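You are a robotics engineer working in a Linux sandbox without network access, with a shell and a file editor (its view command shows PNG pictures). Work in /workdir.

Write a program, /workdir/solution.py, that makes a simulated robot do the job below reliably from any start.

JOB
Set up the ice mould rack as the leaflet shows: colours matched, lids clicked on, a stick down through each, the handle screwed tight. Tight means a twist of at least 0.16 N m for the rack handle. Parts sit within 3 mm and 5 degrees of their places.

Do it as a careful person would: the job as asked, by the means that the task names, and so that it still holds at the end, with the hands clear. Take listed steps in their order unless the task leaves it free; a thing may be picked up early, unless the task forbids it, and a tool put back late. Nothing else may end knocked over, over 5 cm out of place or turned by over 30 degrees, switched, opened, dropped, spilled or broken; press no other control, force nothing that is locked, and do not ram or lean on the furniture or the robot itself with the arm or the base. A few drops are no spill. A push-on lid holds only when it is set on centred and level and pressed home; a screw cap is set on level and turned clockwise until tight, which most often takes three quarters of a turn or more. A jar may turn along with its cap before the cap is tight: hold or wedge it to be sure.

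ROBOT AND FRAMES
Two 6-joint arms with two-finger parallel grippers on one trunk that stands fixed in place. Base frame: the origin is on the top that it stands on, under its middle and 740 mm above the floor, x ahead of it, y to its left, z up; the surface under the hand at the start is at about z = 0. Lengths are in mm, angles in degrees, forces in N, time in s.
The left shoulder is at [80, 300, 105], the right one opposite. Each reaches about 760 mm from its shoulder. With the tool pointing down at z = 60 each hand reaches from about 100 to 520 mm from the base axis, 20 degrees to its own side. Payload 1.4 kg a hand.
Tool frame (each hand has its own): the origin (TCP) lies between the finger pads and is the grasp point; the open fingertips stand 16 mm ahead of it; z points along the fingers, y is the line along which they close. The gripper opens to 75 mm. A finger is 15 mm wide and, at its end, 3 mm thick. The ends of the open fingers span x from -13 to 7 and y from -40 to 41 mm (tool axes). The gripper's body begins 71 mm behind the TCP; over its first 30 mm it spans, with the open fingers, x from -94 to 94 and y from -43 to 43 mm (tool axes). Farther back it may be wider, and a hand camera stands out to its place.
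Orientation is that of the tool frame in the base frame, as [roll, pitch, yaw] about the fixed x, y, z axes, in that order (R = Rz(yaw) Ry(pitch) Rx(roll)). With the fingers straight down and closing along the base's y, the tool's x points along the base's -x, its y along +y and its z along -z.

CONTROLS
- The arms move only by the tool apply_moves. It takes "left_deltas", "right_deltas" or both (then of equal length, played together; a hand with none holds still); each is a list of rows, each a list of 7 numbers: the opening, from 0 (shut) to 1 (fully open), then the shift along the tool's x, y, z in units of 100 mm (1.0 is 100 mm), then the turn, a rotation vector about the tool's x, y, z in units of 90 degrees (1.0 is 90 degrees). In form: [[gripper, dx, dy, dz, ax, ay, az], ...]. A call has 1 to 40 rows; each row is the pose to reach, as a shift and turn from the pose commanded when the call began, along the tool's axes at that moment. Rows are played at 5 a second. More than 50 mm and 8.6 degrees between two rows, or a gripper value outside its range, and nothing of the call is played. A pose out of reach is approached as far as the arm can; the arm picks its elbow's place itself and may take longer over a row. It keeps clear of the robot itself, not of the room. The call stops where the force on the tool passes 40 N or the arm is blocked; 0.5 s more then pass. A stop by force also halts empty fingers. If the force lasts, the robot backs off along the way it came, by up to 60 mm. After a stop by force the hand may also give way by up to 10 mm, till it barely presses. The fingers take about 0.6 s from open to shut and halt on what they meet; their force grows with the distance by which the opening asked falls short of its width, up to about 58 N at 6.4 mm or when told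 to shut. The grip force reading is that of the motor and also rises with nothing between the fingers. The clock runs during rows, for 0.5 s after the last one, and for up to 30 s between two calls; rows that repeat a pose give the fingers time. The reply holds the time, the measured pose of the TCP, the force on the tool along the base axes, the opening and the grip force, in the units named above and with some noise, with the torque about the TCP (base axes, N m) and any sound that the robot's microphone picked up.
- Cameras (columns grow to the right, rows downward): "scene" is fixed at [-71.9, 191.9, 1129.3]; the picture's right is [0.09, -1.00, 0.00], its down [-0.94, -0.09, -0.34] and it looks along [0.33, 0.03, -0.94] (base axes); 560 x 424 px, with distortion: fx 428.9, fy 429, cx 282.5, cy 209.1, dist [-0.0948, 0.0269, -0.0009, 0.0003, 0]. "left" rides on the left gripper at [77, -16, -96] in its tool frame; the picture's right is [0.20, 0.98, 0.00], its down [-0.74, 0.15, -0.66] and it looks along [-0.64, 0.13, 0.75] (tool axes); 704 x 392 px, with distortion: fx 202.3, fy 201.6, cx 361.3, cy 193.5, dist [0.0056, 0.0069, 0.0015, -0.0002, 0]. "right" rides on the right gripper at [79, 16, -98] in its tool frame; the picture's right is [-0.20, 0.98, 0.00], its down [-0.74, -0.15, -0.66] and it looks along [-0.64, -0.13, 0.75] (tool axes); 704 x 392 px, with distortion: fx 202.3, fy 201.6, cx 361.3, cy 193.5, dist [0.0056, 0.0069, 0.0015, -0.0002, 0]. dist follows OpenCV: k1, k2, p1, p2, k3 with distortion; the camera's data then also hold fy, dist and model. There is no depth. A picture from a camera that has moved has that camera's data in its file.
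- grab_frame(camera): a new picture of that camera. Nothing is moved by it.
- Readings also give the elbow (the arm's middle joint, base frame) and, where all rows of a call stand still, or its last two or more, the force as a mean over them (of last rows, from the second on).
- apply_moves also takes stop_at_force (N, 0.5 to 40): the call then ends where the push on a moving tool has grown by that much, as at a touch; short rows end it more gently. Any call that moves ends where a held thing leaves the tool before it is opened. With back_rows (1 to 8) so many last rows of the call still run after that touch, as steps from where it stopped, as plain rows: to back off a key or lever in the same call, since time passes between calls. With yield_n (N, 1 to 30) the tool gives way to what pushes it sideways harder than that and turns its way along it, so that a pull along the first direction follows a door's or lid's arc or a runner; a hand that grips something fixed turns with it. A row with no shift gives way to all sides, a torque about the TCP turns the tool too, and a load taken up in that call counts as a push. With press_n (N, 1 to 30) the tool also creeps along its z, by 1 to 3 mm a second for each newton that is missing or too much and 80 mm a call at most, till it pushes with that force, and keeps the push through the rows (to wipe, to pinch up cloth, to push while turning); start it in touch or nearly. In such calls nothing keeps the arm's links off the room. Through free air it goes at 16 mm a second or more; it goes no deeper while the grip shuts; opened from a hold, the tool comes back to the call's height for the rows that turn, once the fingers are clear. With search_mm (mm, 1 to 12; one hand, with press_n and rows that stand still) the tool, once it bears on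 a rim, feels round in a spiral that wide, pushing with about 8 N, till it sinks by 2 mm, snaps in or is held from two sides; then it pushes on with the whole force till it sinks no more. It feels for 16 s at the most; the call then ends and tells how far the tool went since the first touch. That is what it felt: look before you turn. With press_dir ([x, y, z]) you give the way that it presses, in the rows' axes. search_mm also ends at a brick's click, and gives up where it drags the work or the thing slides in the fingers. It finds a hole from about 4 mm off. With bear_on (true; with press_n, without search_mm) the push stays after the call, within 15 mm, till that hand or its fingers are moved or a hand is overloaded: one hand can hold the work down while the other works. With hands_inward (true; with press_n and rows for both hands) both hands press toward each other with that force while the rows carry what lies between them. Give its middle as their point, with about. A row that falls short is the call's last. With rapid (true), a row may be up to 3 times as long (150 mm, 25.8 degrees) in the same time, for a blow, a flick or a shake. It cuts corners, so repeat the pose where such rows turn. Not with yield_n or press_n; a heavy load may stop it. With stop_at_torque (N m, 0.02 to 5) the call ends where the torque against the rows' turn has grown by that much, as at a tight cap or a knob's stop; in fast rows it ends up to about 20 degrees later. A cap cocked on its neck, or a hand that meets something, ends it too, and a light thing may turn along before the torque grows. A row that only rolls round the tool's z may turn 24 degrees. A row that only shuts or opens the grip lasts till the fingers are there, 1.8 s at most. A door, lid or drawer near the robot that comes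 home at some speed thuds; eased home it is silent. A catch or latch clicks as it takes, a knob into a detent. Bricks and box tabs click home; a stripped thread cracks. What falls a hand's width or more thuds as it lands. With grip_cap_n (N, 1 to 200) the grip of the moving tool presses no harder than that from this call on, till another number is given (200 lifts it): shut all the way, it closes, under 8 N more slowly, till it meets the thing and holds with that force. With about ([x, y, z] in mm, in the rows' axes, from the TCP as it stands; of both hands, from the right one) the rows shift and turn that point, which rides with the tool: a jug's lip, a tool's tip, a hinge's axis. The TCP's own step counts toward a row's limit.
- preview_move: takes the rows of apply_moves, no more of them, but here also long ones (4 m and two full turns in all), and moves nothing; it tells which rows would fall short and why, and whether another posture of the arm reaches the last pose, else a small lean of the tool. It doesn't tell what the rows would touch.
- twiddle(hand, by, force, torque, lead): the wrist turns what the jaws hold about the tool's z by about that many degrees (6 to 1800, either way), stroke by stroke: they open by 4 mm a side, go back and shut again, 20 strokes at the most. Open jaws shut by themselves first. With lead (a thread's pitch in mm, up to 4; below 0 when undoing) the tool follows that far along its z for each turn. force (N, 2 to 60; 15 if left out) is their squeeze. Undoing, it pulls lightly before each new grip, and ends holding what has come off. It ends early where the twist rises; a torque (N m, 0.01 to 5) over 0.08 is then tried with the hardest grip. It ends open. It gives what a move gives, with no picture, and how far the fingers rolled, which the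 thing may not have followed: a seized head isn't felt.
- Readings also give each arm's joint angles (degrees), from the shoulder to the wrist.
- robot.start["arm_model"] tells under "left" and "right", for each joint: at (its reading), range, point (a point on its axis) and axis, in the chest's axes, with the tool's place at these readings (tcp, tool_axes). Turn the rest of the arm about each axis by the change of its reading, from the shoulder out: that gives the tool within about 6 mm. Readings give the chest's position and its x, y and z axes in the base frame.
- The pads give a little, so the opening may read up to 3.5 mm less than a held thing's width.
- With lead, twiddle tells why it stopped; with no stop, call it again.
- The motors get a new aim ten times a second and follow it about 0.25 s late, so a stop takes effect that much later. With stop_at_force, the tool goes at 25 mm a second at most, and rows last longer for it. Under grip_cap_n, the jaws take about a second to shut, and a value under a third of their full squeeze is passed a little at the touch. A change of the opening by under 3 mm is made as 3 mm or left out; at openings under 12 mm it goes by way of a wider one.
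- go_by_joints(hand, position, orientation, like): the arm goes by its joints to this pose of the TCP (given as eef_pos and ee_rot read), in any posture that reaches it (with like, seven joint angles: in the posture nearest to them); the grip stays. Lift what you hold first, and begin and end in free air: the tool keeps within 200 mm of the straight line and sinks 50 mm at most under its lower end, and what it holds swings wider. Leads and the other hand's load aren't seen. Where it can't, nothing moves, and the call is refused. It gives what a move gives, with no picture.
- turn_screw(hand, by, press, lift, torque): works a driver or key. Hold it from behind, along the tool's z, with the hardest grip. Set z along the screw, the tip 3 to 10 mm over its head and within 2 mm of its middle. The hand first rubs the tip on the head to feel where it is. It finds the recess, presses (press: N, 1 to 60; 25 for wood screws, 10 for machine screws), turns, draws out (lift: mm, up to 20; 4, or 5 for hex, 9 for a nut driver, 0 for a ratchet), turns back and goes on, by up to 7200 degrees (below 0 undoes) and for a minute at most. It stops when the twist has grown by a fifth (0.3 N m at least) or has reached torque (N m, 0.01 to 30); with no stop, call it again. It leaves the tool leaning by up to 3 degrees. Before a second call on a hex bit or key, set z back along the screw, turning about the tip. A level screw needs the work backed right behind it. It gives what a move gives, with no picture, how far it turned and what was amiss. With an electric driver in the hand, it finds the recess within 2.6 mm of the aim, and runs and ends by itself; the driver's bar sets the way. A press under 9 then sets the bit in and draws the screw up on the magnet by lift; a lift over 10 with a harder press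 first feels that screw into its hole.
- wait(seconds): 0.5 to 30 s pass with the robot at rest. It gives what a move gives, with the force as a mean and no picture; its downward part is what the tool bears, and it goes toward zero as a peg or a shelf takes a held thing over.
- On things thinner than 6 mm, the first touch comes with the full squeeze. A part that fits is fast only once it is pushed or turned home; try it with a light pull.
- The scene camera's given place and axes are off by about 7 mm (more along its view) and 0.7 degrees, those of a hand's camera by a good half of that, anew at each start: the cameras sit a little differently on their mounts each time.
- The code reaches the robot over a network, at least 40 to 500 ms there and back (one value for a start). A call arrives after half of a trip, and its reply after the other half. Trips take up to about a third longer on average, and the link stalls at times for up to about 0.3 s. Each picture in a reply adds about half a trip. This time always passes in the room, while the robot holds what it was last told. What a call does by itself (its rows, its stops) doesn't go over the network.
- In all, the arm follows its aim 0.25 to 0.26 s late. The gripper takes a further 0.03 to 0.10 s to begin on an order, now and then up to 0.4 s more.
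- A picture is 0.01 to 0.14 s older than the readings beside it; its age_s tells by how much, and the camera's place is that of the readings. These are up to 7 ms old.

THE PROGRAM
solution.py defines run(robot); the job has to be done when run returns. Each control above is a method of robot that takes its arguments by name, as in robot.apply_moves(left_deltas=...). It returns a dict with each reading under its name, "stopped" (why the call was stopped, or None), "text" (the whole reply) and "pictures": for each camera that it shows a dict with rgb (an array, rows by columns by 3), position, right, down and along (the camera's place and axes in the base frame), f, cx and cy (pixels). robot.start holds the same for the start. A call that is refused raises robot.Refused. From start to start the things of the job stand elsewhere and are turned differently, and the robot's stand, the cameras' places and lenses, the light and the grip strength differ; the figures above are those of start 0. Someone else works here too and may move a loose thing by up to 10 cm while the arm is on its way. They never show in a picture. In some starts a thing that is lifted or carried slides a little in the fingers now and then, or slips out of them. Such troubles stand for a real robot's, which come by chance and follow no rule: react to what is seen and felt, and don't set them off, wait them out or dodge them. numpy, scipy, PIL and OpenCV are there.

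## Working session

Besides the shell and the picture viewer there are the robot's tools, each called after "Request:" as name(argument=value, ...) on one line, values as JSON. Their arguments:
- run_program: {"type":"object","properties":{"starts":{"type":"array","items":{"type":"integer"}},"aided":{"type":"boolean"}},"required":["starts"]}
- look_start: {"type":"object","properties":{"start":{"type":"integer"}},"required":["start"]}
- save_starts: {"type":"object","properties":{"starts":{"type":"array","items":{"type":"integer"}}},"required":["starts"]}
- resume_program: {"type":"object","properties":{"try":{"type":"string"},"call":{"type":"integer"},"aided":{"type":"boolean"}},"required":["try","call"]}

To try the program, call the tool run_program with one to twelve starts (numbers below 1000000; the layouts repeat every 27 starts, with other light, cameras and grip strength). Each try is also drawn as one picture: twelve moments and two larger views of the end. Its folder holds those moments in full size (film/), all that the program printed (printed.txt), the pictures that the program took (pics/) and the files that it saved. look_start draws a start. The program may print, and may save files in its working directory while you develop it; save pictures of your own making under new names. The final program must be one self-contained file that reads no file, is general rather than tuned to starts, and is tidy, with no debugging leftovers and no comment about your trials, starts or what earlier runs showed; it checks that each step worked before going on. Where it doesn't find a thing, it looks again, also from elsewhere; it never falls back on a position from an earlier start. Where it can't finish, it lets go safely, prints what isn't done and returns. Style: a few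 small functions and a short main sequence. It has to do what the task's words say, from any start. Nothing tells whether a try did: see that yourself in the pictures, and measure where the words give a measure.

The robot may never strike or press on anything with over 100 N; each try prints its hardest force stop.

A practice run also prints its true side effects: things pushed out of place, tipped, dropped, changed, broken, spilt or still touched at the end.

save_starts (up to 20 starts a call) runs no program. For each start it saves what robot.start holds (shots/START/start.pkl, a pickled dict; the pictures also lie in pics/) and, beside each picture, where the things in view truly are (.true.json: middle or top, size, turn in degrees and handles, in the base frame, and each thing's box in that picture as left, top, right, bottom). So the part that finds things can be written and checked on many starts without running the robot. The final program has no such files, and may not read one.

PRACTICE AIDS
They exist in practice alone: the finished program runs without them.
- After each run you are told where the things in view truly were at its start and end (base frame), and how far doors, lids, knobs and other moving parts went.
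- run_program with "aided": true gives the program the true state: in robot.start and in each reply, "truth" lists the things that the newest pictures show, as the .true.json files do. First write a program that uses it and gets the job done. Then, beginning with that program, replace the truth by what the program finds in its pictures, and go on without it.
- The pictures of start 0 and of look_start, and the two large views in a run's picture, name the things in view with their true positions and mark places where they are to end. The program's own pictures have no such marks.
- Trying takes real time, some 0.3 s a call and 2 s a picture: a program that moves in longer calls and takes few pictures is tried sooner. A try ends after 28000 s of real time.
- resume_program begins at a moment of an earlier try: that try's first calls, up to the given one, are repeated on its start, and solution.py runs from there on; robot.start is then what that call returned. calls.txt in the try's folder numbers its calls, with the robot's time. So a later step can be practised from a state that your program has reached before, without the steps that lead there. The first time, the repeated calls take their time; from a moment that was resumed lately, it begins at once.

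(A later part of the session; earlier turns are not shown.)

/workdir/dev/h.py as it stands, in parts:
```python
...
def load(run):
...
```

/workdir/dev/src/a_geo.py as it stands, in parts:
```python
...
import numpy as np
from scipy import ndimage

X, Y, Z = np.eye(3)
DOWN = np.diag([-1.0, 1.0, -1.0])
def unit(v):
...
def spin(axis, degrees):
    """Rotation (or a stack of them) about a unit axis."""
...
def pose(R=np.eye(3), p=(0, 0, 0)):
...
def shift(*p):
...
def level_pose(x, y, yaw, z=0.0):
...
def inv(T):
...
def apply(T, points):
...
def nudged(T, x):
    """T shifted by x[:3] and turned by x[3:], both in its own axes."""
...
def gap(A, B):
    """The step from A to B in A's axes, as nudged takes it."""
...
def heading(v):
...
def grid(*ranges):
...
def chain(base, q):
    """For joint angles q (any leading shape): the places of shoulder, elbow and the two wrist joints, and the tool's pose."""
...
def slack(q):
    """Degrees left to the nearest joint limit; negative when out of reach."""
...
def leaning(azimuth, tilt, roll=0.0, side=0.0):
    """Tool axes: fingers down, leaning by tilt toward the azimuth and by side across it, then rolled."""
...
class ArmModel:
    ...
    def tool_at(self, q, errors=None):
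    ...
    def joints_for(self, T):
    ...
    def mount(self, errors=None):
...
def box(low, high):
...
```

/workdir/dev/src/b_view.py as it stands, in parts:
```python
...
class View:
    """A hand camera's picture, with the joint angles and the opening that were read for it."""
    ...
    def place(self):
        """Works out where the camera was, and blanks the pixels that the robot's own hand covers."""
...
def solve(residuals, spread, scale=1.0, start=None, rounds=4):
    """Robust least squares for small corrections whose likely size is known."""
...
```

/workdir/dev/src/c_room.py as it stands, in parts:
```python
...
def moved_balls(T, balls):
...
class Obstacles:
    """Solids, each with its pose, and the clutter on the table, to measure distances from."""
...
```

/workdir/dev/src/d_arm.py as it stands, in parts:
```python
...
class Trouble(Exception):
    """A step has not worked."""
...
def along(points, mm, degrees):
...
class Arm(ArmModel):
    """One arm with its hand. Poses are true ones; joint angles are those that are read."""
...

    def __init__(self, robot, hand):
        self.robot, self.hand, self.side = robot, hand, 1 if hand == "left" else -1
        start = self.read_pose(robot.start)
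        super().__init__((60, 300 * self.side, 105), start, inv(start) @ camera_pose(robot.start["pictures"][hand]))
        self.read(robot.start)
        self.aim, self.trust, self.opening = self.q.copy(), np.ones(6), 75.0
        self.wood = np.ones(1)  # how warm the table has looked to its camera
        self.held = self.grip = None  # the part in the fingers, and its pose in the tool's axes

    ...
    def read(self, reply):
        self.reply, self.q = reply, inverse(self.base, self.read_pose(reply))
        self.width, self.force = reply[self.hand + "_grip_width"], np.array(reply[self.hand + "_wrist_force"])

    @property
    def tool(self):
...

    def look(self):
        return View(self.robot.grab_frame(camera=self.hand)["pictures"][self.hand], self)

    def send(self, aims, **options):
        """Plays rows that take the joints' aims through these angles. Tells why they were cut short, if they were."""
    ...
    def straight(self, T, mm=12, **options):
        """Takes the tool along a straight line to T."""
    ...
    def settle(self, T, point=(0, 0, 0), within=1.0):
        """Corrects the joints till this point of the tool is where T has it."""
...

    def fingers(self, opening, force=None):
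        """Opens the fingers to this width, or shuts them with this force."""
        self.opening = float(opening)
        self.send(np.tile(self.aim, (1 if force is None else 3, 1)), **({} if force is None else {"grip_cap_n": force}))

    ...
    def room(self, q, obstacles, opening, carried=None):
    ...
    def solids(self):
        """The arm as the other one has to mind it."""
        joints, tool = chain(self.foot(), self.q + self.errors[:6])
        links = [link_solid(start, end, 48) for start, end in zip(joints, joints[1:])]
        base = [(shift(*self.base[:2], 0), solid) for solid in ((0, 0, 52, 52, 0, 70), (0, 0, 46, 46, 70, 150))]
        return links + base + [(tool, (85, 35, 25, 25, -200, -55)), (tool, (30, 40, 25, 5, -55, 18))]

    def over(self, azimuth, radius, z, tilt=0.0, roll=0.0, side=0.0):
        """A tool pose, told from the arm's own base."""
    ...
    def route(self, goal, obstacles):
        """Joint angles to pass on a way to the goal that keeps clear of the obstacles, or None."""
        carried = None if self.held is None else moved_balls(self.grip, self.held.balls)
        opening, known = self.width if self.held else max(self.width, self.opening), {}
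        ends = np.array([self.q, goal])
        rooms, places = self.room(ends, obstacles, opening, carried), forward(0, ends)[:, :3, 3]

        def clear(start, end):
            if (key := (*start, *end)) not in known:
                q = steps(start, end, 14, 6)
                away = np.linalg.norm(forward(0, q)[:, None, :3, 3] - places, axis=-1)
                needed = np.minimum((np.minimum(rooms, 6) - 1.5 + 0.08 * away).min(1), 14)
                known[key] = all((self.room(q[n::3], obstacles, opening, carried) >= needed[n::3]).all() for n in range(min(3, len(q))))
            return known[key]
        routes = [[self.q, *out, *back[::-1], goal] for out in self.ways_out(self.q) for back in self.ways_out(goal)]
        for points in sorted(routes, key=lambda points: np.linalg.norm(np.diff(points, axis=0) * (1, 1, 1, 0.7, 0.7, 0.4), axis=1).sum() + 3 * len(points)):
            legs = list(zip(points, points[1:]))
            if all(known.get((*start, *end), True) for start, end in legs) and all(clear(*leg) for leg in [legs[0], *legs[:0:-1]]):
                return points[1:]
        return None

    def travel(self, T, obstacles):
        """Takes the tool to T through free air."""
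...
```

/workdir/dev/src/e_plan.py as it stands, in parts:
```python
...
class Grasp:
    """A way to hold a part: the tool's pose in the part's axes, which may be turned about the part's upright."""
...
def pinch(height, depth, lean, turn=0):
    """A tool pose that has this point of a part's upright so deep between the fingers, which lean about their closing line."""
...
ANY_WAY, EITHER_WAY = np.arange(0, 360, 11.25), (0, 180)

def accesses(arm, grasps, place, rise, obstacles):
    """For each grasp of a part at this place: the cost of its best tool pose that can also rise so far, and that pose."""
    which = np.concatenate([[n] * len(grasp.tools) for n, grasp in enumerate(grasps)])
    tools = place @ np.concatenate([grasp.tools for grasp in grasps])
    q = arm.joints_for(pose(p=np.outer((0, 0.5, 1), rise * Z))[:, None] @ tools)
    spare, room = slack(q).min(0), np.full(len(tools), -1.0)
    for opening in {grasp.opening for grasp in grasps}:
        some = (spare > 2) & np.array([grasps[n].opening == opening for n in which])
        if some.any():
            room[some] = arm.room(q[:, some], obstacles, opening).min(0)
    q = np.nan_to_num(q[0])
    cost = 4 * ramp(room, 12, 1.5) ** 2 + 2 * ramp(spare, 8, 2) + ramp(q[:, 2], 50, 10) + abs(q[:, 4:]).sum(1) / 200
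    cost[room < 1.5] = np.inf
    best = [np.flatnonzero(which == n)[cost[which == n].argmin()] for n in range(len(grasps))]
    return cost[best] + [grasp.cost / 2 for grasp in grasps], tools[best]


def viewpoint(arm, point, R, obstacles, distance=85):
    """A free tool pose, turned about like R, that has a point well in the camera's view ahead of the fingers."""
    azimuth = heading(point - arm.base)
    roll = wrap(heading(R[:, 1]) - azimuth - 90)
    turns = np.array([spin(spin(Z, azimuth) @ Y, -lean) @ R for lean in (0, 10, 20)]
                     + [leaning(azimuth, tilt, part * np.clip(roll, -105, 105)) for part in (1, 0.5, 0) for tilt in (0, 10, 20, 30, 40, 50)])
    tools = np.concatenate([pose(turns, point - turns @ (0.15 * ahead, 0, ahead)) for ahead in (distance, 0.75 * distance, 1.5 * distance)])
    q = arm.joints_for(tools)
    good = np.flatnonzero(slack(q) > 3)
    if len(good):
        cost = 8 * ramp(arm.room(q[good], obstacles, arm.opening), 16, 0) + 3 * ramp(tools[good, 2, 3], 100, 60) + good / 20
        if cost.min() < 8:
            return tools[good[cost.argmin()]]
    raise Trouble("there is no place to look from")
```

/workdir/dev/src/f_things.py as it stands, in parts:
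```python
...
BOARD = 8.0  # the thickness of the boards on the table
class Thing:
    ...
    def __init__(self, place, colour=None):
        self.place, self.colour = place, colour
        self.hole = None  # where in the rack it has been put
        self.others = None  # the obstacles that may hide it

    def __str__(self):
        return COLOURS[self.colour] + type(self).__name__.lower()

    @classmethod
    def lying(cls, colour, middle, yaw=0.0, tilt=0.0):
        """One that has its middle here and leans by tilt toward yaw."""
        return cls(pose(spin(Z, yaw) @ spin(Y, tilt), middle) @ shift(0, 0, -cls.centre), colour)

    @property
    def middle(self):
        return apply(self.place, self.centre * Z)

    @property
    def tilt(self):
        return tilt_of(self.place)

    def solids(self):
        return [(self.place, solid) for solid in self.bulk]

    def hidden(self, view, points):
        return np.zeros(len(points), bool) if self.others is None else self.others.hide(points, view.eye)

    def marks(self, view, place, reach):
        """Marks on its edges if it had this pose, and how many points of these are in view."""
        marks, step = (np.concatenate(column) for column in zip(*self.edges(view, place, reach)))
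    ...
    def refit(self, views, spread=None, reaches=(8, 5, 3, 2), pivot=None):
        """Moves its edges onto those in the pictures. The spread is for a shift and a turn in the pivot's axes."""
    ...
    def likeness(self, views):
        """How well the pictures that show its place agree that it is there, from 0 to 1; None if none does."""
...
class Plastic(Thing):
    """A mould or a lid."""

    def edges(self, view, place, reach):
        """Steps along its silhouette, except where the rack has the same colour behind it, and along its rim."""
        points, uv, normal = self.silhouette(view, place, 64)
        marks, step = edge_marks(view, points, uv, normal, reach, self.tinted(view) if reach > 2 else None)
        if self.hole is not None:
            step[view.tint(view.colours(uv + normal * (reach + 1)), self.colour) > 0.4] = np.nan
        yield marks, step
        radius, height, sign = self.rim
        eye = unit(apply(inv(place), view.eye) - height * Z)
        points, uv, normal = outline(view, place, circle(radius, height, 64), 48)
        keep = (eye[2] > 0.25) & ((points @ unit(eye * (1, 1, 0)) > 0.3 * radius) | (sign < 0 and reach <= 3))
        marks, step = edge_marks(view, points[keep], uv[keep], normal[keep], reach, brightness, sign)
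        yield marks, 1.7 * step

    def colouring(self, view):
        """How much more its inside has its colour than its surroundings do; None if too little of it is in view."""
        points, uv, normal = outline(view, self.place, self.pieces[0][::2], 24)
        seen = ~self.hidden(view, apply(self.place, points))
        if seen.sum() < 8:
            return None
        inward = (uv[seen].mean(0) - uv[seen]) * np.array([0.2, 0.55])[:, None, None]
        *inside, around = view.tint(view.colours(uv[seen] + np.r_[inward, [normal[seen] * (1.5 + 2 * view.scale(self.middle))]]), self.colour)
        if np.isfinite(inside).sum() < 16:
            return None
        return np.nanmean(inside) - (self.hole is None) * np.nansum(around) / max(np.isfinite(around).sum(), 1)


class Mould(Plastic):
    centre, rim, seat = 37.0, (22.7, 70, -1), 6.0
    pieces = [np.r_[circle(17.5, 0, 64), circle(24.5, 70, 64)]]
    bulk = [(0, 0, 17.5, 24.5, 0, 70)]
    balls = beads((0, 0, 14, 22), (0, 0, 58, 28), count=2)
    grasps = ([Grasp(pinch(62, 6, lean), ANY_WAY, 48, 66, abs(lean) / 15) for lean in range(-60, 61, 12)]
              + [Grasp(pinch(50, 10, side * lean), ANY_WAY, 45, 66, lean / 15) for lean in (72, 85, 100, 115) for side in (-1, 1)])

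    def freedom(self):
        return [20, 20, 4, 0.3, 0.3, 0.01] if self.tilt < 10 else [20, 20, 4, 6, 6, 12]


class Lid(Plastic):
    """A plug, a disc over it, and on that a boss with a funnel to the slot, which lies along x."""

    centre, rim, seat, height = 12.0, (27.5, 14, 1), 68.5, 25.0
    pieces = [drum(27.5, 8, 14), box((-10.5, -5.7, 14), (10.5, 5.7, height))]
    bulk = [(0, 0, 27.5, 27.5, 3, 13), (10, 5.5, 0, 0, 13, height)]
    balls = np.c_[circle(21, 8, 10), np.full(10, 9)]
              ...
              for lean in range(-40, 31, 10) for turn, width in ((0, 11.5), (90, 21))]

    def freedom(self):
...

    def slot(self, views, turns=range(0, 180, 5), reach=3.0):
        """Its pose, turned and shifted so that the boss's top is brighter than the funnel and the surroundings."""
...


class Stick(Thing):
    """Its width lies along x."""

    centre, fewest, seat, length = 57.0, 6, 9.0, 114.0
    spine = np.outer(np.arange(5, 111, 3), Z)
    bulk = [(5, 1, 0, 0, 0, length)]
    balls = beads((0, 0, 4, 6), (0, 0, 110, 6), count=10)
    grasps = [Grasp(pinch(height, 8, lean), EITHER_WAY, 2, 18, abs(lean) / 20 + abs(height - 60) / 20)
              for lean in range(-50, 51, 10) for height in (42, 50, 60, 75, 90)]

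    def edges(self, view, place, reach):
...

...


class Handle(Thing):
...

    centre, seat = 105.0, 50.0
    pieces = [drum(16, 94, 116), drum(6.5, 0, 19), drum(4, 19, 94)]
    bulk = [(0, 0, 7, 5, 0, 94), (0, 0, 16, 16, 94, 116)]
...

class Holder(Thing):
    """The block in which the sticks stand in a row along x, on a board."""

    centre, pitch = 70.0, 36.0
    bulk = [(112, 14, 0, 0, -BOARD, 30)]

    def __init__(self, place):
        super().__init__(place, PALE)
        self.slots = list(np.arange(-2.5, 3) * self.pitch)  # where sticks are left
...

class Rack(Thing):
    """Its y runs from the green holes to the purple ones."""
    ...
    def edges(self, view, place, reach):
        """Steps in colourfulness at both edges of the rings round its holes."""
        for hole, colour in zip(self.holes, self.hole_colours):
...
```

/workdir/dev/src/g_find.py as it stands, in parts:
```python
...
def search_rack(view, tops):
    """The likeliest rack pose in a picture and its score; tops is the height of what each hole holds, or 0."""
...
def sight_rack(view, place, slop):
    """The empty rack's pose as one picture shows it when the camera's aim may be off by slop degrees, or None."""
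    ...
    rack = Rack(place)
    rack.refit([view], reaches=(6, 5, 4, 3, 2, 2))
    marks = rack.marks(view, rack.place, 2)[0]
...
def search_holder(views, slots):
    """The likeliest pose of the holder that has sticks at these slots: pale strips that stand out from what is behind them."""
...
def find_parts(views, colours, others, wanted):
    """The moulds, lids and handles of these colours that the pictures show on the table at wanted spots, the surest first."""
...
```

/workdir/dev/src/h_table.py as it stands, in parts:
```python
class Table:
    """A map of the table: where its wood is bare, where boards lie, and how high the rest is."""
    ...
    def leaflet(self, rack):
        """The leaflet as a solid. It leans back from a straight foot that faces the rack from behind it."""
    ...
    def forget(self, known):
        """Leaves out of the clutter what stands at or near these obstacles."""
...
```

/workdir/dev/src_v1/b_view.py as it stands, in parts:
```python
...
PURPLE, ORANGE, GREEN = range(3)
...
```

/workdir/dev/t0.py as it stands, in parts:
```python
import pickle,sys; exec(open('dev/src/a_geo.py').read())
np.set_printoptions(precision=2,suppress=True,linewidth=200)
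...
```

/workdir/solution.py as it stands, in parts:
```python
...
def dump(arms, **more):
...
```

```bash
cd /workdir/dev; cp -r src src_v2; python3 - <<'E'
import re
def sub(f,a,b,n=1):
    s=open(f).read(); assert a in s,(f,a); open(f,'w').write(s.replace(a,b,n))
f='src/f_things.py'
sub(f,'''        self.place, self.colour = place, colour
        self.hole = None  # where in the rack it has been put
        self.others = None  # the obstacles that may hide it
''','''        self.place, self.colour = place, colour
        self.hole = None  # where in the rack it has been put
        self.others = None  # the obstacles that may hide it
        self.score, self.checked = 1.0, False  # how sure it is, and whether it has been seen from near by
        self.failures = []  # the tool poses that have failed with it
''')
sub(f,'''    """A mould or a lid."""

''','''    """A mould or a lid."""

    def holes(self):
        return np.flatnonzero(Rack.hole_colours == self.colour)

''')
sub(f,'''    centre, rim, seat = 37.0, (22.7, 70, -1), 6.0
''','''    centre, rim, seat, release, rises, squeeze = 37.0, (22.7, 70, -1), 6.0, 8.0, (25, 52), 10
''')
sub(f,'''    centre, rim, seat, height = 12.0, (27.5, 14, 1), 68.5, 25.0
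''','''    centre, rim, seat, release, rises, squeeze = 12.0, (27.5, 14, 1), 68.5, 68.5, (25, 22), 20
    height = 25.0
''')
sub(f,'''    centre, fewest, seat, length = 57.0, 6, 9.0, 114.0
''','''    centre, fewest, seat, release, rises, squeeze = 57.0, 6, 9.0, 66.0, (36, 36), 20
    length = 114.0
''')
sub(f,'''    grasps = [Grasp(pinch(height, 8, lean), EITHER_WAY, 2, 18, abs(lean) / 20 + abs(height - 60) / 20)
              for lean in range(-50, 51, 10) for height in (42, 50, 60, 75, 90)]
''','''    grasps = [Grasp(pinch(height, 8, lean), EITHER_WAY, 2, 24, abs(lean) / 20 + abs(height - 58) / 20)
              for lean in range(-60, 61, 10) for height in (48, 58, 72, 90)]

    def holes(self):
        return range(6)

    def freedom(self):
        return [10, 10, 1.5, 0.5, 0.5, 0.01]
''')
sub(f,'''    centre, seat = 105.0, 50.0
''','''    centre, seat, release, rises, squeeze = 105.0, 50.0, 56.0, (30, 20), 25
''')
sub(f,'''    def freedom(self):
        return [20, 20, 4, 3, 3, 12]
''','''    def holes(self):
        return [6]

    def freedom(self):
        return [20, 20, 4, 3, 3, 12]
''')
s=open(f).read(); a=s.index('class Holder'); b=s.index('class Rack')
s=s[:a]+'''class Holder(Thing):
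    """The block in which the sticks stand in a row along x, on a board."""

    slots = np.arange(-2.5, 3) * 36
    bulk = [(112, 14, 0, 0, -BOARD, 30)]


'''+s[b:]
s=s.replace('''    def freedom(self):
        return [20, 20, 20, 5, 5, 5]
''','''    def seat_for(self, part, hole, z):
        """The pose of a part in this hole, or on the stud, with its foot so high."""
        return self.place @ level_pose(*np.r_[self.holes, [Z]][hole, :2], 90, z)

    def freedom(self):
        return [8, 8, 1.5, 0.01, 0.01, 2]
''')
s=s.replace('''        """Steps in colourfulness at both edges''','''        """Steps in colourfulness at both edges''')
s+='''
    def colouring(self, view):
        return 1.0
'''
open(f,'w').write(s)
sub('src/g_find.py','rack.refit([view], reaches=(6, 5, 4, 3, 2, 2))','rack.refit([view], [20, 20, 20, 5, 5, 5], (6, 5, 4, 3, 2, 2))')

f='src/d_arm.py'
sub(f,'''
    def __init__(self, robot, hand):''','''    STIFFNESS = np.radians([80, 80, 80, 10, 10, 10]) * 1000  # N mm for each degree that a joint is off its aim

    def __init__(self, robot, hand):''')
sub(f,'''        self.read(robot.start)
''','''        self.heard = ""
        self.read(robot.start)
        self.rest = self.joints_for(self.over(50 if hand == "left" else -25, 290, 230, 23))
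''')
sub(f,'''np.array(reply[self.hand + "_wrist_force"])
''','''np.array(reply[self.hand + "_wrist_force"])
        self.heard += "".join(line for line in reply["text"].splitlines() if "heard" in line)
''')
sub(f,'''    def look(self):
        return View(self.robot.grab_frame(camera=self.hand)["pictures"][self.hand], self)
''','''    @property
    def carried(self):
        return None if self.held is None else moved_balls(self.grip, self.held.balls)

    def look(self):
        if self.held:
            self.held.place = self.tool @ self.grip
        return View(self.robot.grab_frame(camera=self.hand)["pictures"][self.hand], self)
''')
sub(f,'''    def fingers(self, opening, force=None):''','''    def push(self, T, point, newtons):
        """Aims at T, and so far beyond it that this point of the tool bears down with so many newtons."""
        goal = self.joints_for(T)
        levers = (apply(self.tool_at(goal + 0.01 * np.eye(6)), [point])[:, 0, 2] - apply(T, point)[2]) / np.radians(0.01)
        return self.send(along([self.aim, goal - newtons * levers / self.STIFFNESS], 25, 5))

    def fingers(self, opening, force=None):''')
sub(f,'''        """The arm as the other one has to mind it."""
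        joints, tool = chain(self.foot(), self.q + self.errors[:6])''','''        """The arm at rest, as the other one has to mind it."""
        joints, tool = chain(self.foot(), self.rest + self.errors[:6])''')
sub(f,'''        carried = None if self.held is None else moved_balls(self.grip, self.held.balls)
        opening, known = self.width if self.held else max(self.width, self.opening), {}
''','''        carried, opening, known = self.carried, max(self.width, self.opening), {}
''')
f='src/e_plan.py'
sub(f,"arm.room(q[good], obstacles, arm.opening)","arm.room(q[good], obstacles, max(arm.opening, arm.width), arm.carried)")
E
cat > src/k_scene.py <<'E'


# ---------------------------------------------------------------- the scene

SURE = 0.55
UNSEEN = [(shift(0, 0, 0), (900, 1200, 0, 0, 0, 126)), (shift(600, 0, 0), (110, 1200, 0, 0, 0, 400))]


class Scene:
    """What is known of the arms and of the things on the table."""

    def __init__(self, robot):
        self.arms = [Arm(robot, "left"), Arm(robot, "right")]
        self.workers = []  # the arms whose errors are known
        self.fixed, self.things = MAST + UNSEEN, []
        self.table = self.rack = self.holder = None

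    def other(self, arm):
        return self.arms[arm is self.arms[0]]

    def nearest_arm(self, point):
        return min(self.workers, key=lambda arm: np.linalg.norm(point - arm.base))

    def loose(self, kinds=(Mould, Lid, Stick, Handle)):
        return [thing for thing in self.things if isinstance(thing, kinds) and thing.hole is None]

    def seated(self, kind=Thing):
        return {thing.hole: thing for thing in self.things if isinstance(thing, kind) and thing.hole is not None}

    def free_holes(self, part):
        return [hole for hole in part.holes() if hole not in self.seated(type(part))]

    def solids(self, *without):
        return self.fixed + [solid for thing in self.things if thing not in without for solid in thing.solids()]

    def obstacles(self, arm, *without):
        """What this arm has to keep clear of while the other one rests."""
        return Obstacles(self.solids(arm.held, *without) + self.other(arm).solids(), self.table)

    def park(self, arm):
        if abs(arm.q - arm.rest).max() > 3:
            arm.travel(arm.tool_at(arm.rest), self.obstacles(arm))

    def go(self, arm, T):
        self.park(self.other(arm))
        arm.travel(T, self.obstacles(arm))

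    def look_at(self, arm, point, R, distance=85):
        self.go(arm, viewpoint(arm, point, R, self.obstacles(arm), distance))
        return arm.look()

    def views_from(self, arm, tools):
        """Pictures from those of these tool poses that can be reached."""
        views = []
        for T in tools:
            with suppress(Trouble):
                self.go(arm, T)
                views.append(arm.look())
        return views

    def look_round(self, arm, point):
        """Pictures of a point's surroundings from high above, with the hand turned three ways."""
        if not arm.held:
            arm.fingers(0, 10)
        views = []
        for roll in (-80, 0, 80):
            with suppress(Trouble):
                views.append(self.look_at(arm, np.r_[point[:2], 40], leaning(heading(point - arm.base), 12, roll), 150))
        return views

    def examine(self, thing, views, *options):
        """Fits a thing to these pictures, and tells how well it matches them."""
        thing.others = Obstacles(self.solids(thing))
        before = thing.place
        thing.refit(views, *options)
        if thing is self.rack:
            thing.place, after = before, thing.place
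            self.move_rack(after)
        return thing.likeness(views) or 0

    def move_rack(self, place):
        for part in self.things:
            if part.hole is not None:
                part.place = place @ inv(self.rack.place) @ part.place
        self.rack.place = place

    def update_parts(self, views, colours, near=None):
        """Replaces the loose parts of these colours by those that the pictures show, everywhere or near one point."""
        def within(point):
            return near is None or np.linalg.norm((point - near)[:2]) < 150
        self.things = [thing for thing in self.things if not (thing.colour in colours and thing.hole is None and within(thing.middle))]
        known = Obstacles(self.solids())
        racked = Obstacles(self.rack.solids())
        self.things += find_parts(views, colours, known, lambda spot: within(spot) and racked.distance(spot, 9) > 0)
        self.table.forget(Obstacles(MAST + [solid for thing in self.things if thing.score > SURE for solid in thing.solids()]))

    def update_sticks(self, views):
        """Finds the holder, and the sticks that are left in it."""
        left = self.loose(Stick)
        slots = [apply(inv(self.holder.place), stick.middle)[0] for stick in left] if self.holder else Holder.slots
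        self.things = [thing for thing in self.things if thing not in (self.holder, *left)]
        self.holder = Holder(search_holder(views, slots), PALE)
        self.things += [self.holder] + [Stick(self.holder.place @ shift(slot * X), PALE) for slot in slots]
E
git status 2>/dev/null | head -1; mv src/k_survey.py src/l_survey.py; cat > src/l_survey.py <<'E'


# ---------------------------------------------------------------- the first look round

def sweep(scene, arm, offset=0.0):
    """Pictures of all the table that this arm reaches."""
    arm.fingers(0, 10)
    azimuths = offset + (np.linspace(-75, 100, 6) if arm.hand == "left" else np.linspace(-40, 60, 4))
    return scene.views_from(arm, [arm.over(a, 230, 172, 5) for a in azimuths] + [arm.over(a, 300, 176, 9, 100) for a in azimuths[::-1]])


def poses_facing(arm, point, obstacles, count, seed):
    """Tool poses, as unlike as can be, from which the hand's camera sees a point well."""
    dice, n = np.random.default_rng(seed), 4000
    R = leaning(heading(point - arm.base) + dice.uniform(-25, 25, n), dice.uniform(0, 40, n), dice.uniform(-105, 105, n), dice.uniform(-25, 25, n))
    distance = dice.uniform(190, 460, n)
    seen_at = arm.mount()[:3, 3] + distance[:, None] * unit(np.c_[dice.uniform(-0.4, -0.15, n), dice.uniform(-0.3, 0.3, n), np.ones(n)])
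    tools = pose(R, point - (R @ seen_at[..., None])[..., 0])
    q = arm.joints_for(tools)
    good = np.flatnonzero(slack(q) > 4)[:700]
    good = good[arm.room(q[good], obstacles, arm.width) > 15]
    good = good[distance[good] < distance[good].min(initial=999) + 90]
    spread, chosen = q[good] / (15, 25, 25, 15, 15, 40), [0]
    for _ in range(min(count, len(good))):
        chosen.append(np.linalg.norm(spread[:, None] - spread[chosen], axis=-1).min(1).argmax())
    return [tools[n] for n in sorted(good[chosen[1:]], key=lambda n: q[n, 5])]


def fit_arm(arm, sightings, rack, rack_spread):
    """The arm's errors and the rack's pose for which all sightings show one level rack, and each one's miss in mm."""
    corners = box((-70, -100, Rack.centre), (70, 100, Rack.centre))[::2]
    seen = [apply(inv(view.camera) @ place, corners) for view, place in sightings]
    q = np.array([view.q for view, _ in sightings])

    def residuals(x):
        cameras = arm.tool_at(q, x[:-3]) @ arm.mount(x[:-3])
        return (apply(inv(cameras) @ rack @ level_pose(*x[-3:]), corners) - seen).ravel()
    spread, x = np.r_[arm.SPREAD, rack_spread], np.r_[arm.errors, 0, 0, 0]
    for scale in (20, 4, 1):
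        x = solve(residuals, spread, scale, x)
    return x[:-3], rack @ level_pose(*x[-3:]), np.linalg.norm(residuals(x).reshape(len(q), -1, 3), axis=-1).mean(1)


def adjust(arm, views, rack, known):
    """Sets the arm's errors from pictures of the empty rack, which is about here, and may be at a known pose. Gives its pose, or None."""
    for slop in (9, 2):
        sightings = [(view, place) for view in views if (place := sight_rack(view, rack, slop)) is not None]
        if len(sightings) < 5:
            return None
        errors, rack, off = fit_arm(arm, sightings, rack, [40, 40, 8])
        if np.sort(off)[-2] > 4:
            return None
        if known is not None and abs(gap(rack, known) / (14, 14, 1, 1, 1, 3)).max() < 1:
            errors, rack, _ = fit_arm(arm, sightings, known, [0.01] * 3)
        arm.errors = errors
        for view in views:
            view.place()
    return rack if sightings[-1][0] in views[-2:] else None


def calibrate(scene, arm, views, known):
    """Finds the arm's errors from pictures of the empty rack, which are added to the views. Gives the rack's pose, or None."""
    for attempt in range(4):
        rack = max((search_rack(view, [0] * 6) for view in views[-8 if attempt else 0:]), key=lambda found: found[0])[1]
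        rack = known if known is not None and not attempt else rack
        fresh = scene.views_from(arm, poses_facing(arm, apply(rack, Rack.centre * Z), scene.obstacles(arm), 8, attempt))
        views += fresh
        if (rack := adjust(arm, fresh, rack, known)) is not None:
            return rack
    return None


def survey(scene):
    """Calibrates the arms on the rack, and finds the things and the free room on the table."""
    for arm in scene.arms:
        arm.straight(shift(arm.tool[:3, 3] + (-10, 0, 45)) @ pose(leaning(arm.q[0], 12)))
    views, rack = [], None
    for arm in scene.arms:
        own = sweep(scene, arm)
        if (found := calibrate(scene, arm, own, rack)) is not None:
            views, rack = views + own, found
            scene.workers.append(arm)
    if rack is None:
        raise Trouble("the rack was not found")
    for view in views:
        view.place()
    scene.rack, scene.table = Rack(rack), Table(views)
    scene.fixed, scene.things = MAST + [scene.table.leaflet(rack)], [scene.rack]
    scene.update_sticks(views)
    scene.update_parts(views, (PURPLE, ORANGE, GREEN, STEEL))
E
cat > src/m_ways.py <<'E'


# ---------------------------------------------------------------- what to take next, and where to put it

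STOP = 5.0  # the cost of setting a part down on its way


def reach(scene, arm, part, place, rise, grasps=None):
    """For each grasp of a part at this place, its cost and its best tool pose."""
    return accesses(arm, grasps or part.grasps, place, rise, scene.obstacles(arm, part), part.failures)


def grasp_costs(scene, part, places, rise):
    """The costs of each grasp by each arm for a part at each of these places."""
    return np.array([[reach(scene, arm, part, place, rise)[0] for arm in scene.workers] for place in places])


def homes(scene, part, holes):
    return [scene.rack.seat_for(part, hole, part.release) for hole in holes]


def stops(scene, part):
    """Places on the table where a part can be set down for another grip, and the cost of getting it home from each."""
    spots = scene.table.spots(Obstacles(scene.solids(part) + [solid for arm in scene.arms for solid in arm.solids()[3:5]]), 42)
    spots = [spot for spot in spots if 190 < np.linalg.norm((spot - scene.nearest_arm(spot).base)[:2]) < 480][:14]
    places = [place for spot in spots for place in part.rests(spot, heading(spot - scene.nearest_arm(spot).base))]
    if not places:
        return [], np.zeros((0, len(scene.workers), len(part.grasps))), np.zeros(0)
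    costs = grasp_costs(scene, part, places, part.rises[0])
    home = onward = grasp_costs(scene, part, homes(scene, part, scene.free_holes(part)), part.rises[1]).min(0)
    for _ in range(2):
        rest = STOP + (costs + onward).min((1, 2))
        onward = np.minimum(home, (costs + rest[:, None, None]).min(0))
    return places, costs, rest


def choose(scene, parts):
    """The part to take next, with the arm, the grasp and the hole for it. Holes that are hard to get at come first."""
    holes = sorted({hole for part in parts for hole in scene.free_holes(part)})
    take = np.array([grasp_costs(scene, part, [part.place], part.rises[0])[0] for part in parts])
    home = np.array([grasp_costs(scene, parts[0], homes(scene, parts[0], holes), parts[0].rises[1])])
    total = take[:, None] + home + np.array([[0 if hole in part.holes() else np.inf for hole in holes] for part in parts])[..., None, None]
    ways = []
    for n, m in zip(*linear_sum_assignment(np.minimum(total.min((2, 3)), 30))):
        arm, grasp = np.unravel_index(total[n, m].argmin(), take.shape[1:])
        if np.isfinite(total[n, m, arm, grasp]):
            ways.append((take[n, arm, grasp] - 0.7 * home[0, m, arm, grasp] - 2 * parts[n].checked, n, arm, grasp, holes[m]))
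    for n in np.argsort(take.min((1, 2))):
        if not ways:
            _, costs, rest = stops(scene, parts[n])
            total = take[n] + (costs + rest[:, None, None]).min(0, initial=np.inf)
            ways += [(0, n, *np.unravel_index(total.argmin(), total.shape), None)] * int(np.isfinite(total.min()))
    if not ways:
        return None
    _, n, arm, grasp, hole = min(ways)
    return parts[n], scene.workers[arm], parts[n].grasps[grasp], hole


def destination(scene, arm, wanted):
    """Where the held part is to go: a hole, the wanted one if it can, or None; its pose there; and the tool's."""
    part, holes = arm.held, scene.free_holes(arm.held)
    grasp = [Grasp(inv(arm.grip), part.grasps[0].turns, arm.width, arm.width + 16)]
    ways = [(*reach(scene, arm, part, place, part.rises[1], grasp), 3 * (hole != wanted), hole) for hole, place in zip(holes, homes(scene, part, holes))]
    if not any(np.isfinite(way[0]) for way in ways):
        places, _, rest = stops(scene, part)
        ways += [(*reach(scene, arm, part, place, part.rises[0], grasp), min(more, 99), None) for place, more in zip(places, rest)]
    cost, tools, _, hole = min(ways, key=lambda way: way[0] + way[2])
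    if not np.isfinite(cost):
        raise Trouble(f"the {part} cannot be put anywhere with this grip")
    return hole, tools[0]
E
cat > src/n_job.py <<'E'


# ---------------------------------------------------------------- the job

def up(mm):
    return shift(0, 0, mm)


def check(scene, arm, part, R):
    """Looks at a loose part from near by, and all round it if it is not as expected."""
    if isinstance(part, Stick):
        R = leaning(heading(part.middle - arm.base), 10)
    view = scene.look_at(arm, part.middle + 25 * Z * isinstance(part, Stick), R)
    part.score = scene.examine(part, [view])
    log('check', part, part.middle, part.tilt, part.score)
    if part.score > 0.5:
        part.checked = True
        if isinstance(part, Lid):
            part.place = part.slot([view])
        scene.table.forget(Obstacles(part.solids()))
    elif isinstance(part, Stick):
        scene.update_sticks(scene.look_round(arm, part.middle))
    else:
        scene.update_parts([view] + scene.look_round(arm, part.middle), [part.colour], part.middle)


def pick(scene, arm, part, grasp):
    """Takes a part and lifts it."""
    tool = reach(scene, arm, part, part.place, part.rises[0], [grasp])[1][0]
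    grip, part.checked, arm.opening = inv(tool) @ part.place, False, grasp.opening
    part.failures.append(tool)
    scene.go(arm, up(part.rises[0]) @ tool)
    old = part.place
    score = scene.examine(part, [arm.look()], np.minimum(part.freedom(), [4, 4, 1.5, 1.5, 1.5, 4]), (5, 3, 2))
    log('hover', part, gap(old, part.place), score)
    if score < 0.25:
        raise Trouble(f"the {part} is not where it was")
    tool = part.place @ inv(grip)
    arm.straight(up(8) @ tool)
    arm.settle(up(8) @ tool)
    arm.straight(up(-2 * isinstance(part, Lid)) @ tool, free=False)
    arm.fingers(0, part.squeeze)
    log('shut', arm.width, grasp.width, gap(arm.tool, tool), arm.force)
    if abs(arm.width - grasp.width + 1) > 3.5 or arm.width < 0.6:
        arm.fingers(grasp.opening)
        arm.straight(up(part.rises[0]) @ arm.tool)
        raise Trouble(f"the {part} was not caught")
    arm.held, arm.grip = part, nudged(np.eye(4), gap(arm.tool, tool) * (1, 0, not isinstance(part, Lid), 0, 1, 0)) @ grip
    part.failures.pop()
    if arm.straight(up(part.rises[0]) @ tool):
        raise Trouble(f"the {part} did not come up")


def feel_grip(scene, arm, view):
    """Corrects where the held part sits in the fingers."""
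    old = arm.grip
    score = scene.examine(arm.held, [view], [4, 0.7, 2, 1, 5, 1], (8, 5, 3, 2), view.tool)
    arm.grip = inv(view.tool) @ arm.held.place
    log('in hand', gap(np.eye(4), arm.grip @ inv(old)), score)


def track_rack(scene, arm, view):
    """Corrects where the rack is, and looks round for it if it is not there."""
    old = scene.rack.place
    score = scene.examine(scene.rack, [view])
    log('rack', gap(old, scene.rack.place), score)
    if score < 0.3:
        tops = [82 * (hole in scene.seated(Lid)) or 74 * (hole in scene.seated(Mould)) for hole in range(6)]
        views = scene.look_round(arm, scene.rack.middle)
        scene.move_rack(max((search_rack(view, tops) for view in views), key=lambda found: found[0])[1])
        scene.examine(scene.rack, views)
        raise Trouble("the rack has been moved")


def let_go(arm, place):
    part, arm.held = arm.held, None
    part.place = place
    arm.fingers(min(arm.width + 17, 75))
    arm.straight(up(part.rises[0]) @ arm.tool)


def set_down(scene, arm, tool):
    """Sets the held part on the table."""
    part = arm.held
    scene.go(arm, up(part.rises[0]) @ tool)
    arm.straight(up(6) @ tool)
    arm.settle(up(6) @ tool)
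    arm.straight(up(-2) @ tool, free=False)
    log('set down', part, (tool @ arm.grip)[:3, 3], gap(arm.tool, tool), arm.force)
    let_go(arm, tool @ arm.grip)


def aim_at(scene, arm, hole, tool):
    """Brings the held part over a hole, looks at both, and gives the tool's pose for the part's release there."""
    part = arm.held
    scene.go(arm, up(part.rises[1] + 8) @ tool)
    view = arm.look()
    turned = scene.rack.place[:3, :3].T @ (tool @ arm.grip)[:3, :3]
    feel_grip(scene, arm, view)
    old = scene.rack.place
    score = scene.examine(scene.rack, [view], [3, 3, 1, 0.01, 0.01, 0.7], (4, 3, 2))
    log('rack near', gap(old, scene.rack.place), score)
    goal = pose(scene.rack.place[:3, :3] @ turned, scene.rack.seat_for(part, hole, part.release)[:3, 3])
    if isinstance(part, Stick):
        lid = scene.seated(Lid)[hole]
        score = scene.examine(lid, [view], [1.5, 1.5, 0.5, 0.3, 0.3, 0.01], (3, 2))
        log('lid', lid.place[:2, 3] - goal[:2, 3], score)
        goal[:2, 3] = lid.place[:2, 3]
    return goal @ inv(arm.grip)


def put_mould(scene, arm, tool):
    """Lowers a mould into its hole."""
    arm.straight(up(48) @ tool)
    arm.settle(up(48) @ tool, arm.grip[:3, 3])
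    arm.straight(tool, free=False)
    log('lowered', (arm.tool @ arm.grip)[:3, 3] - (tool @ arm.grip)[:3, 3], arm.force)
    return (arm.tool @ arm.grip)[2, 3] - (tool @ arm.grip)[2, 3] < 6


def put_lid(scene, arm, tool):
    """Sets a lid on its mould and presses it till it clicks."""
    foot = arm.grip[:3, 3]
    arm.straight(up(11) @ tool)
    arm.settle(up(11) @ tool, foot)
    arm.heard = ""
    arm.straight(tool, free=False)
    for newtons in range(6, 37, 6):
        arm.push(tool, foot, newtons)
        log('press', newtons, apply(arm.tool, foot) - apply(tool, foot), arm.force)
        if "snap" in arm.heard:
            break
    arm.push(arm.tool, foot, 0)
    return "snap" in arm.heard


def put_stick(scene, arm, tool):
    """Feeds a stick into its slot, trying beside the first spot if the tip lands on the lid."""
    tip, across = arm.grip[:3, 3], tool[:3, 1]
    for aside in (0, 2.5, -2.5):
        aim = shift(aside * across) @ tool
        arm.straight(up(33) @ aim)
        arm.settle(up(33) @ aim, tip)
        arm.straight(up(16) @ aim, free=False)
        log('fed', apply(arm.tool, tip) - apply(tool, tip), arm.force)
        if apply(arm.tool, tip)[2] - apply(tool, tip)[2] < 21:
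            arm.straight(aim, free=False)
            log('fed', apply(arm.tool, tip) - apply(tool, tip), arm.force)
            return apply(arm.tool, tip)[2] - apply(tool, tip)[2] < 8
    return False


def deliver(scene, arm, wanted):
    """Puts the held part in the rack, or on the table for another grip."""
    part = arm.held
    hole, tool = destination(scene, arm, wanted)
    if hole is not None:
        view = scene.look_at(arm, (scene.rack.middle + scene.rack.seat_for(part, hole, 48)[:3, 3]) / 2, tool[:3, :3], 140)
        track_rack(scene, arm, view)
    else:
        view = arm.look()
    feel_grip(scene, arm, view)
    hole, tool = destination(scene, arm, hole)
    log('deliver', part, hole, arm.joints_for(tool))
    if hole is None:
        return set_down(scene, arm, tool)
    tool = aim_at(scene, arm, hole, tool)
    if not {Mould: put_mould, Lid: put_lid, Stick: put_stick}[type(part)](scene, arm, tool):
        arm.straight(up(part.rises[1]) @ tool)
        raise Trouble(f"the {part} did not go in")
    let_go(arm, up(part.seat - part.release) @ tool @ arm.grip)
    part.hole = hole
    old = part.place
    score = scene.examine(part, [scene.look_at(arm, part.middle + 30 * Z, arm.tool[:3, :3])], [1.5, 1.5, 2, 1, 1, 0.01])
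    log('PLACED', part, hole, gap(old, part.place), score)


def advance(scene, kind):
    """Takes one step toward having all parts of a kind in the rack."""
    wanted = [part for part in scene.loose(kind) if scene.free_holes(part)]
    sure = [part for part in wanted if part.score > SURE or part.checked]
    way = choose(scene, sure) if sure else None
    if way is None:
        doubtful = [part for part in wanted if part not in sure]
        if doubtful:
            part = max(doubtful, key=lambda part: part.score)
            arm = scene.nearest_arm(part.middle)
            return check(scene, arm, part, leaning(heading(part.middle - arm.base), 10))
        raise Trouble("no way")
    part, arm, grasp, hole = way
    log('choose', part, part.middle, part.tilt, arm.hand, part.grasps.index(grasp), hole)
    if not part.checked:
        arm.opening = grasp.opening
        return check(scene, arm, part, reach(scene, arm, part, part.place, part.rises[0], [grasp])[1][0][:3, :3])
    pick(scene, arm, part, grasp)
    deliver(scene, arm, hole)


def recover(scene):
    """Makes sure of what the hands hold after something has gone wrong."""
    for arm in scene.workers:
        if arm.held:
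            width = arm.width
            arm.fingers(0, arm.held.squeeze)
            log('recover', width, arm.width)
            if arm.width < 0.6:
                arm.held.place, arm.held = shift(0, 0, 20 - arm.held.middle[2]) @ arm.held.place, None


def fill(scene, kind, count):
    """Puts all the parts of a kind in the rack."""
    troubles = 0
    for _ in range(12 * count):
        if len(scene.seated(kind)) == count:
            return
        checkpoint(scene)
        try:
            holding = [arm for arm in scene.workers if arm.held]
            deliver(scene, holding[0], None) if holding else advance(scene, kind)
        except Trouble as trouble:
            log('TROUBLE', trouble)
            recover(scene)
            if (troubles := troubles + 1) > 5:
                break
    raise Trouble(f"not all {kind.__name__.lower()}s are in the rack")
E
python3 - <<'E'
def sub(f,a,b,n=1):
    s=open(f).read(); assert a in s,(f,a); open(f,'w').write(s.replace(a,b,n))
sub('src/a_geo.py','from scipy import ndimage\n','from scipy import ndimage\nfrom scipy.optimize import linear_sum_assignment\n')
f='src/e_plan.py'
sub(f,'rise, obstacles):\n    """For each','rise, obstacles, failures=()):\n    """For each')
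sub(f,'''    cost[room < 1.5] = np.inf
''','''    cost[room < 1.5] = np.inf
    for failed in failures:
        cost += 2 * (np.linalg.norm((tools - failed)[:, :3] * (1, 1, 1, 0.02), axis=(1, 2)) < 0.6)
''')
f='src/f_things.py'
sub(f,'''    def freedom(self):
        return [20, 20, 4, 0.3, 0.3, 0.01] if''','''    def rests(self, spot, azimuth):
        """How it can be left on a spot of the table: standing, or lying with its mouth toward the arm."""
        return [shift(spot), self.lying(None, spot + 21 * Z, azimuth + 180, 84.5).place]

    def freedom(self):
        return [20, 20, 4, 0.3, 0.3, 0.01] if''')
sub(f,'''    def freedom(self):
        return [20, 20, 4, 4, 4, 0.01]
''','''    def rests(self, spot, azimuth):
        return [level_pose(*spot[:2], yaw, spot[2]) for yaw in (0, 45, 90, 135)]

    def freedom(self):
        return [20, 20, 4, 4, 4, 0.01]
''')
sub(f,'''    def holes(self):
        return range(6)
''','''    def holes(self):
        return range(6)

    def rests(self, spot, azimuth):
        return []
''')
sub(f,'''    def holes(self):
        return [6]
''','''    def holes(self):
        return [6]

    def rests(self, spot, azimuth):
        return [self.lying(None, spot + 15 * Z + spin(Z, yaw) @ (45 * X), yaw, 85).place for yaw in azimuth + np.array([130, 180, 230])]
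''')
E
cat > x_dev.py <<'E'


# ---- development hooks
import pickle, time, os, traceback, io
OUT = open('out.txt', 'w')
np.set_printoptions(precision=1, suppress=True, linewidth=220)
VIEWS = []
CALLS = [0]; T0 = time.time(); CLOCK = [0]
def log(*a): print(f'[{CALLS[0]} {CLOCK[0]:.0f} {time.process_time():.0f}]', *[f'{x:.2f}' if isinstance(x, (float, np.floating)) else x for x in a], file=OUT, flush=True)
class Spy:
    def __init__(s, robot): s.robot = robot; s.start = robot.start; s.Refused = robot.Refused
    def __getattr__(s, name):
        f = getattr(s.robot, name)
        def call(**kw):
            o = f(**kw); CALLS[0] += 1; CLOCK[0] = o.get('clock', CLOCK[0])
            extra = [l for l in o['text'].split('\n') if l and not l.startswith(('left_', 'right_', 'clock', 'chest')) and 'joints allow' not in l]
            if name != 'grab_frame' and (extra or o.get('stopped')): log('   >>', name, o.get('stopped'), ' | '.join(extra)[:400])
            return o
        return call
_look = Arm.look
def look(self):
    v = _look(self); v.call = CALLS[0]
    e = dict(hand=self.hand, call=CALLS[0], q=v.q, width=v.width, focal=v.focal, centre=v.centre, dist=v.dist, errors=self.errors.copy(),
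             held=None if self.held is None else (type(self.held).__name__, self.held.colour, self.grip.copy()))
    with open('views.pkl', 'ab') as f: pickle.dump(e, f)
    return v
Arm.look = look
CLASSES = dict(Arm=Arm, Scene=Scene, Table=Table, Mould=Mould, Lid=Lid, Stick=Stick, Handle=Handle, Rack=Rack, Holder=Holder, Obstacles=Obstacles)
class Saver(pickle.Pickler):
    def persistent_id(s, o):
        if isinstance(o, Spy): return 'robot'
        if isinstance(o, type) and o.__name__ in CLASSES: return o.__name__
def checkpoint(scene):
    for t in scene.things: t.others = None
    tb = scene.table; keep = tb.points, tb.field, [a.reply for a in scene.arms], [a.wood for a in scene.arms]; tb.points = tb.field = None
    for a in scene.arms: a.reply = None; a.wood = a.wood[-2000:]
    with open(f'cp{CALLS[0]}.pkl', 'wb') as f: Saver(f, 2).dump(scene)
    tb.points, tb.field = keep[:2]
    for a, r, w in zip(scene.arms, *keep[2:]): a.reply = r; a.wood = w
def restore(robot, run, call):
    class Loader(pickle.Unpickler):
        def persistent_load(s, k): return robot if k == 'robot' else CLASSES[k]
    scene = Loader(open(f'/workdir/runs/{run}/cp{call}.pkl', 'rb')).load(); tb = scene.table
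    tb.points = tb.CORNER + tb.CELL * grid(*map(range, (*tb.SIZE, tb.LEVELS))); tb.forget(Obstacles(MAST)); CALLS[0] = call
    if robot:
        for a in scene.arms: a.read(robot.start)
    return scene
def brief(scene):
    for a in scene.workers: log(a.hand, a.errors)
    log('rack', scene.rack.place[:2, 3], heading(scene.rack.place[:3, 0]), 'holder', scene.holder.place[:2, 3], heading(scene.holder.place[:3, 0]))
    log(' | '.join(f'{p} {p.middle.round().astype(int)} t{p.tilt:.0f} {p.score:.2f}' for p in scene.loose((Mould, Lid, Handle))))
E
cat > e11.py <<'E'
def run(robot):
    scene = Scene(Spy(robot))
    try:
        survey(scene); brief(scene)
        for kind in (Mould, Lid, Stick): fill(scene, kind, 6)
        log('ALL DONE')
    except Exception: log(traceback.format_exc())
    checkpoint(scene)
E
./b.sh e11; grep -n "short" src/d_arm.py
```

```text
61:        """Plays rows that take the joints' aims through these angles. Tells why they were cut short, if they were."""
66:            if self.reply["stopped"] or "short" in self.reply["text"]:
124:        """About how far the hand keeps from where the robot stops it short of the arm's own base and upper arm."""
```

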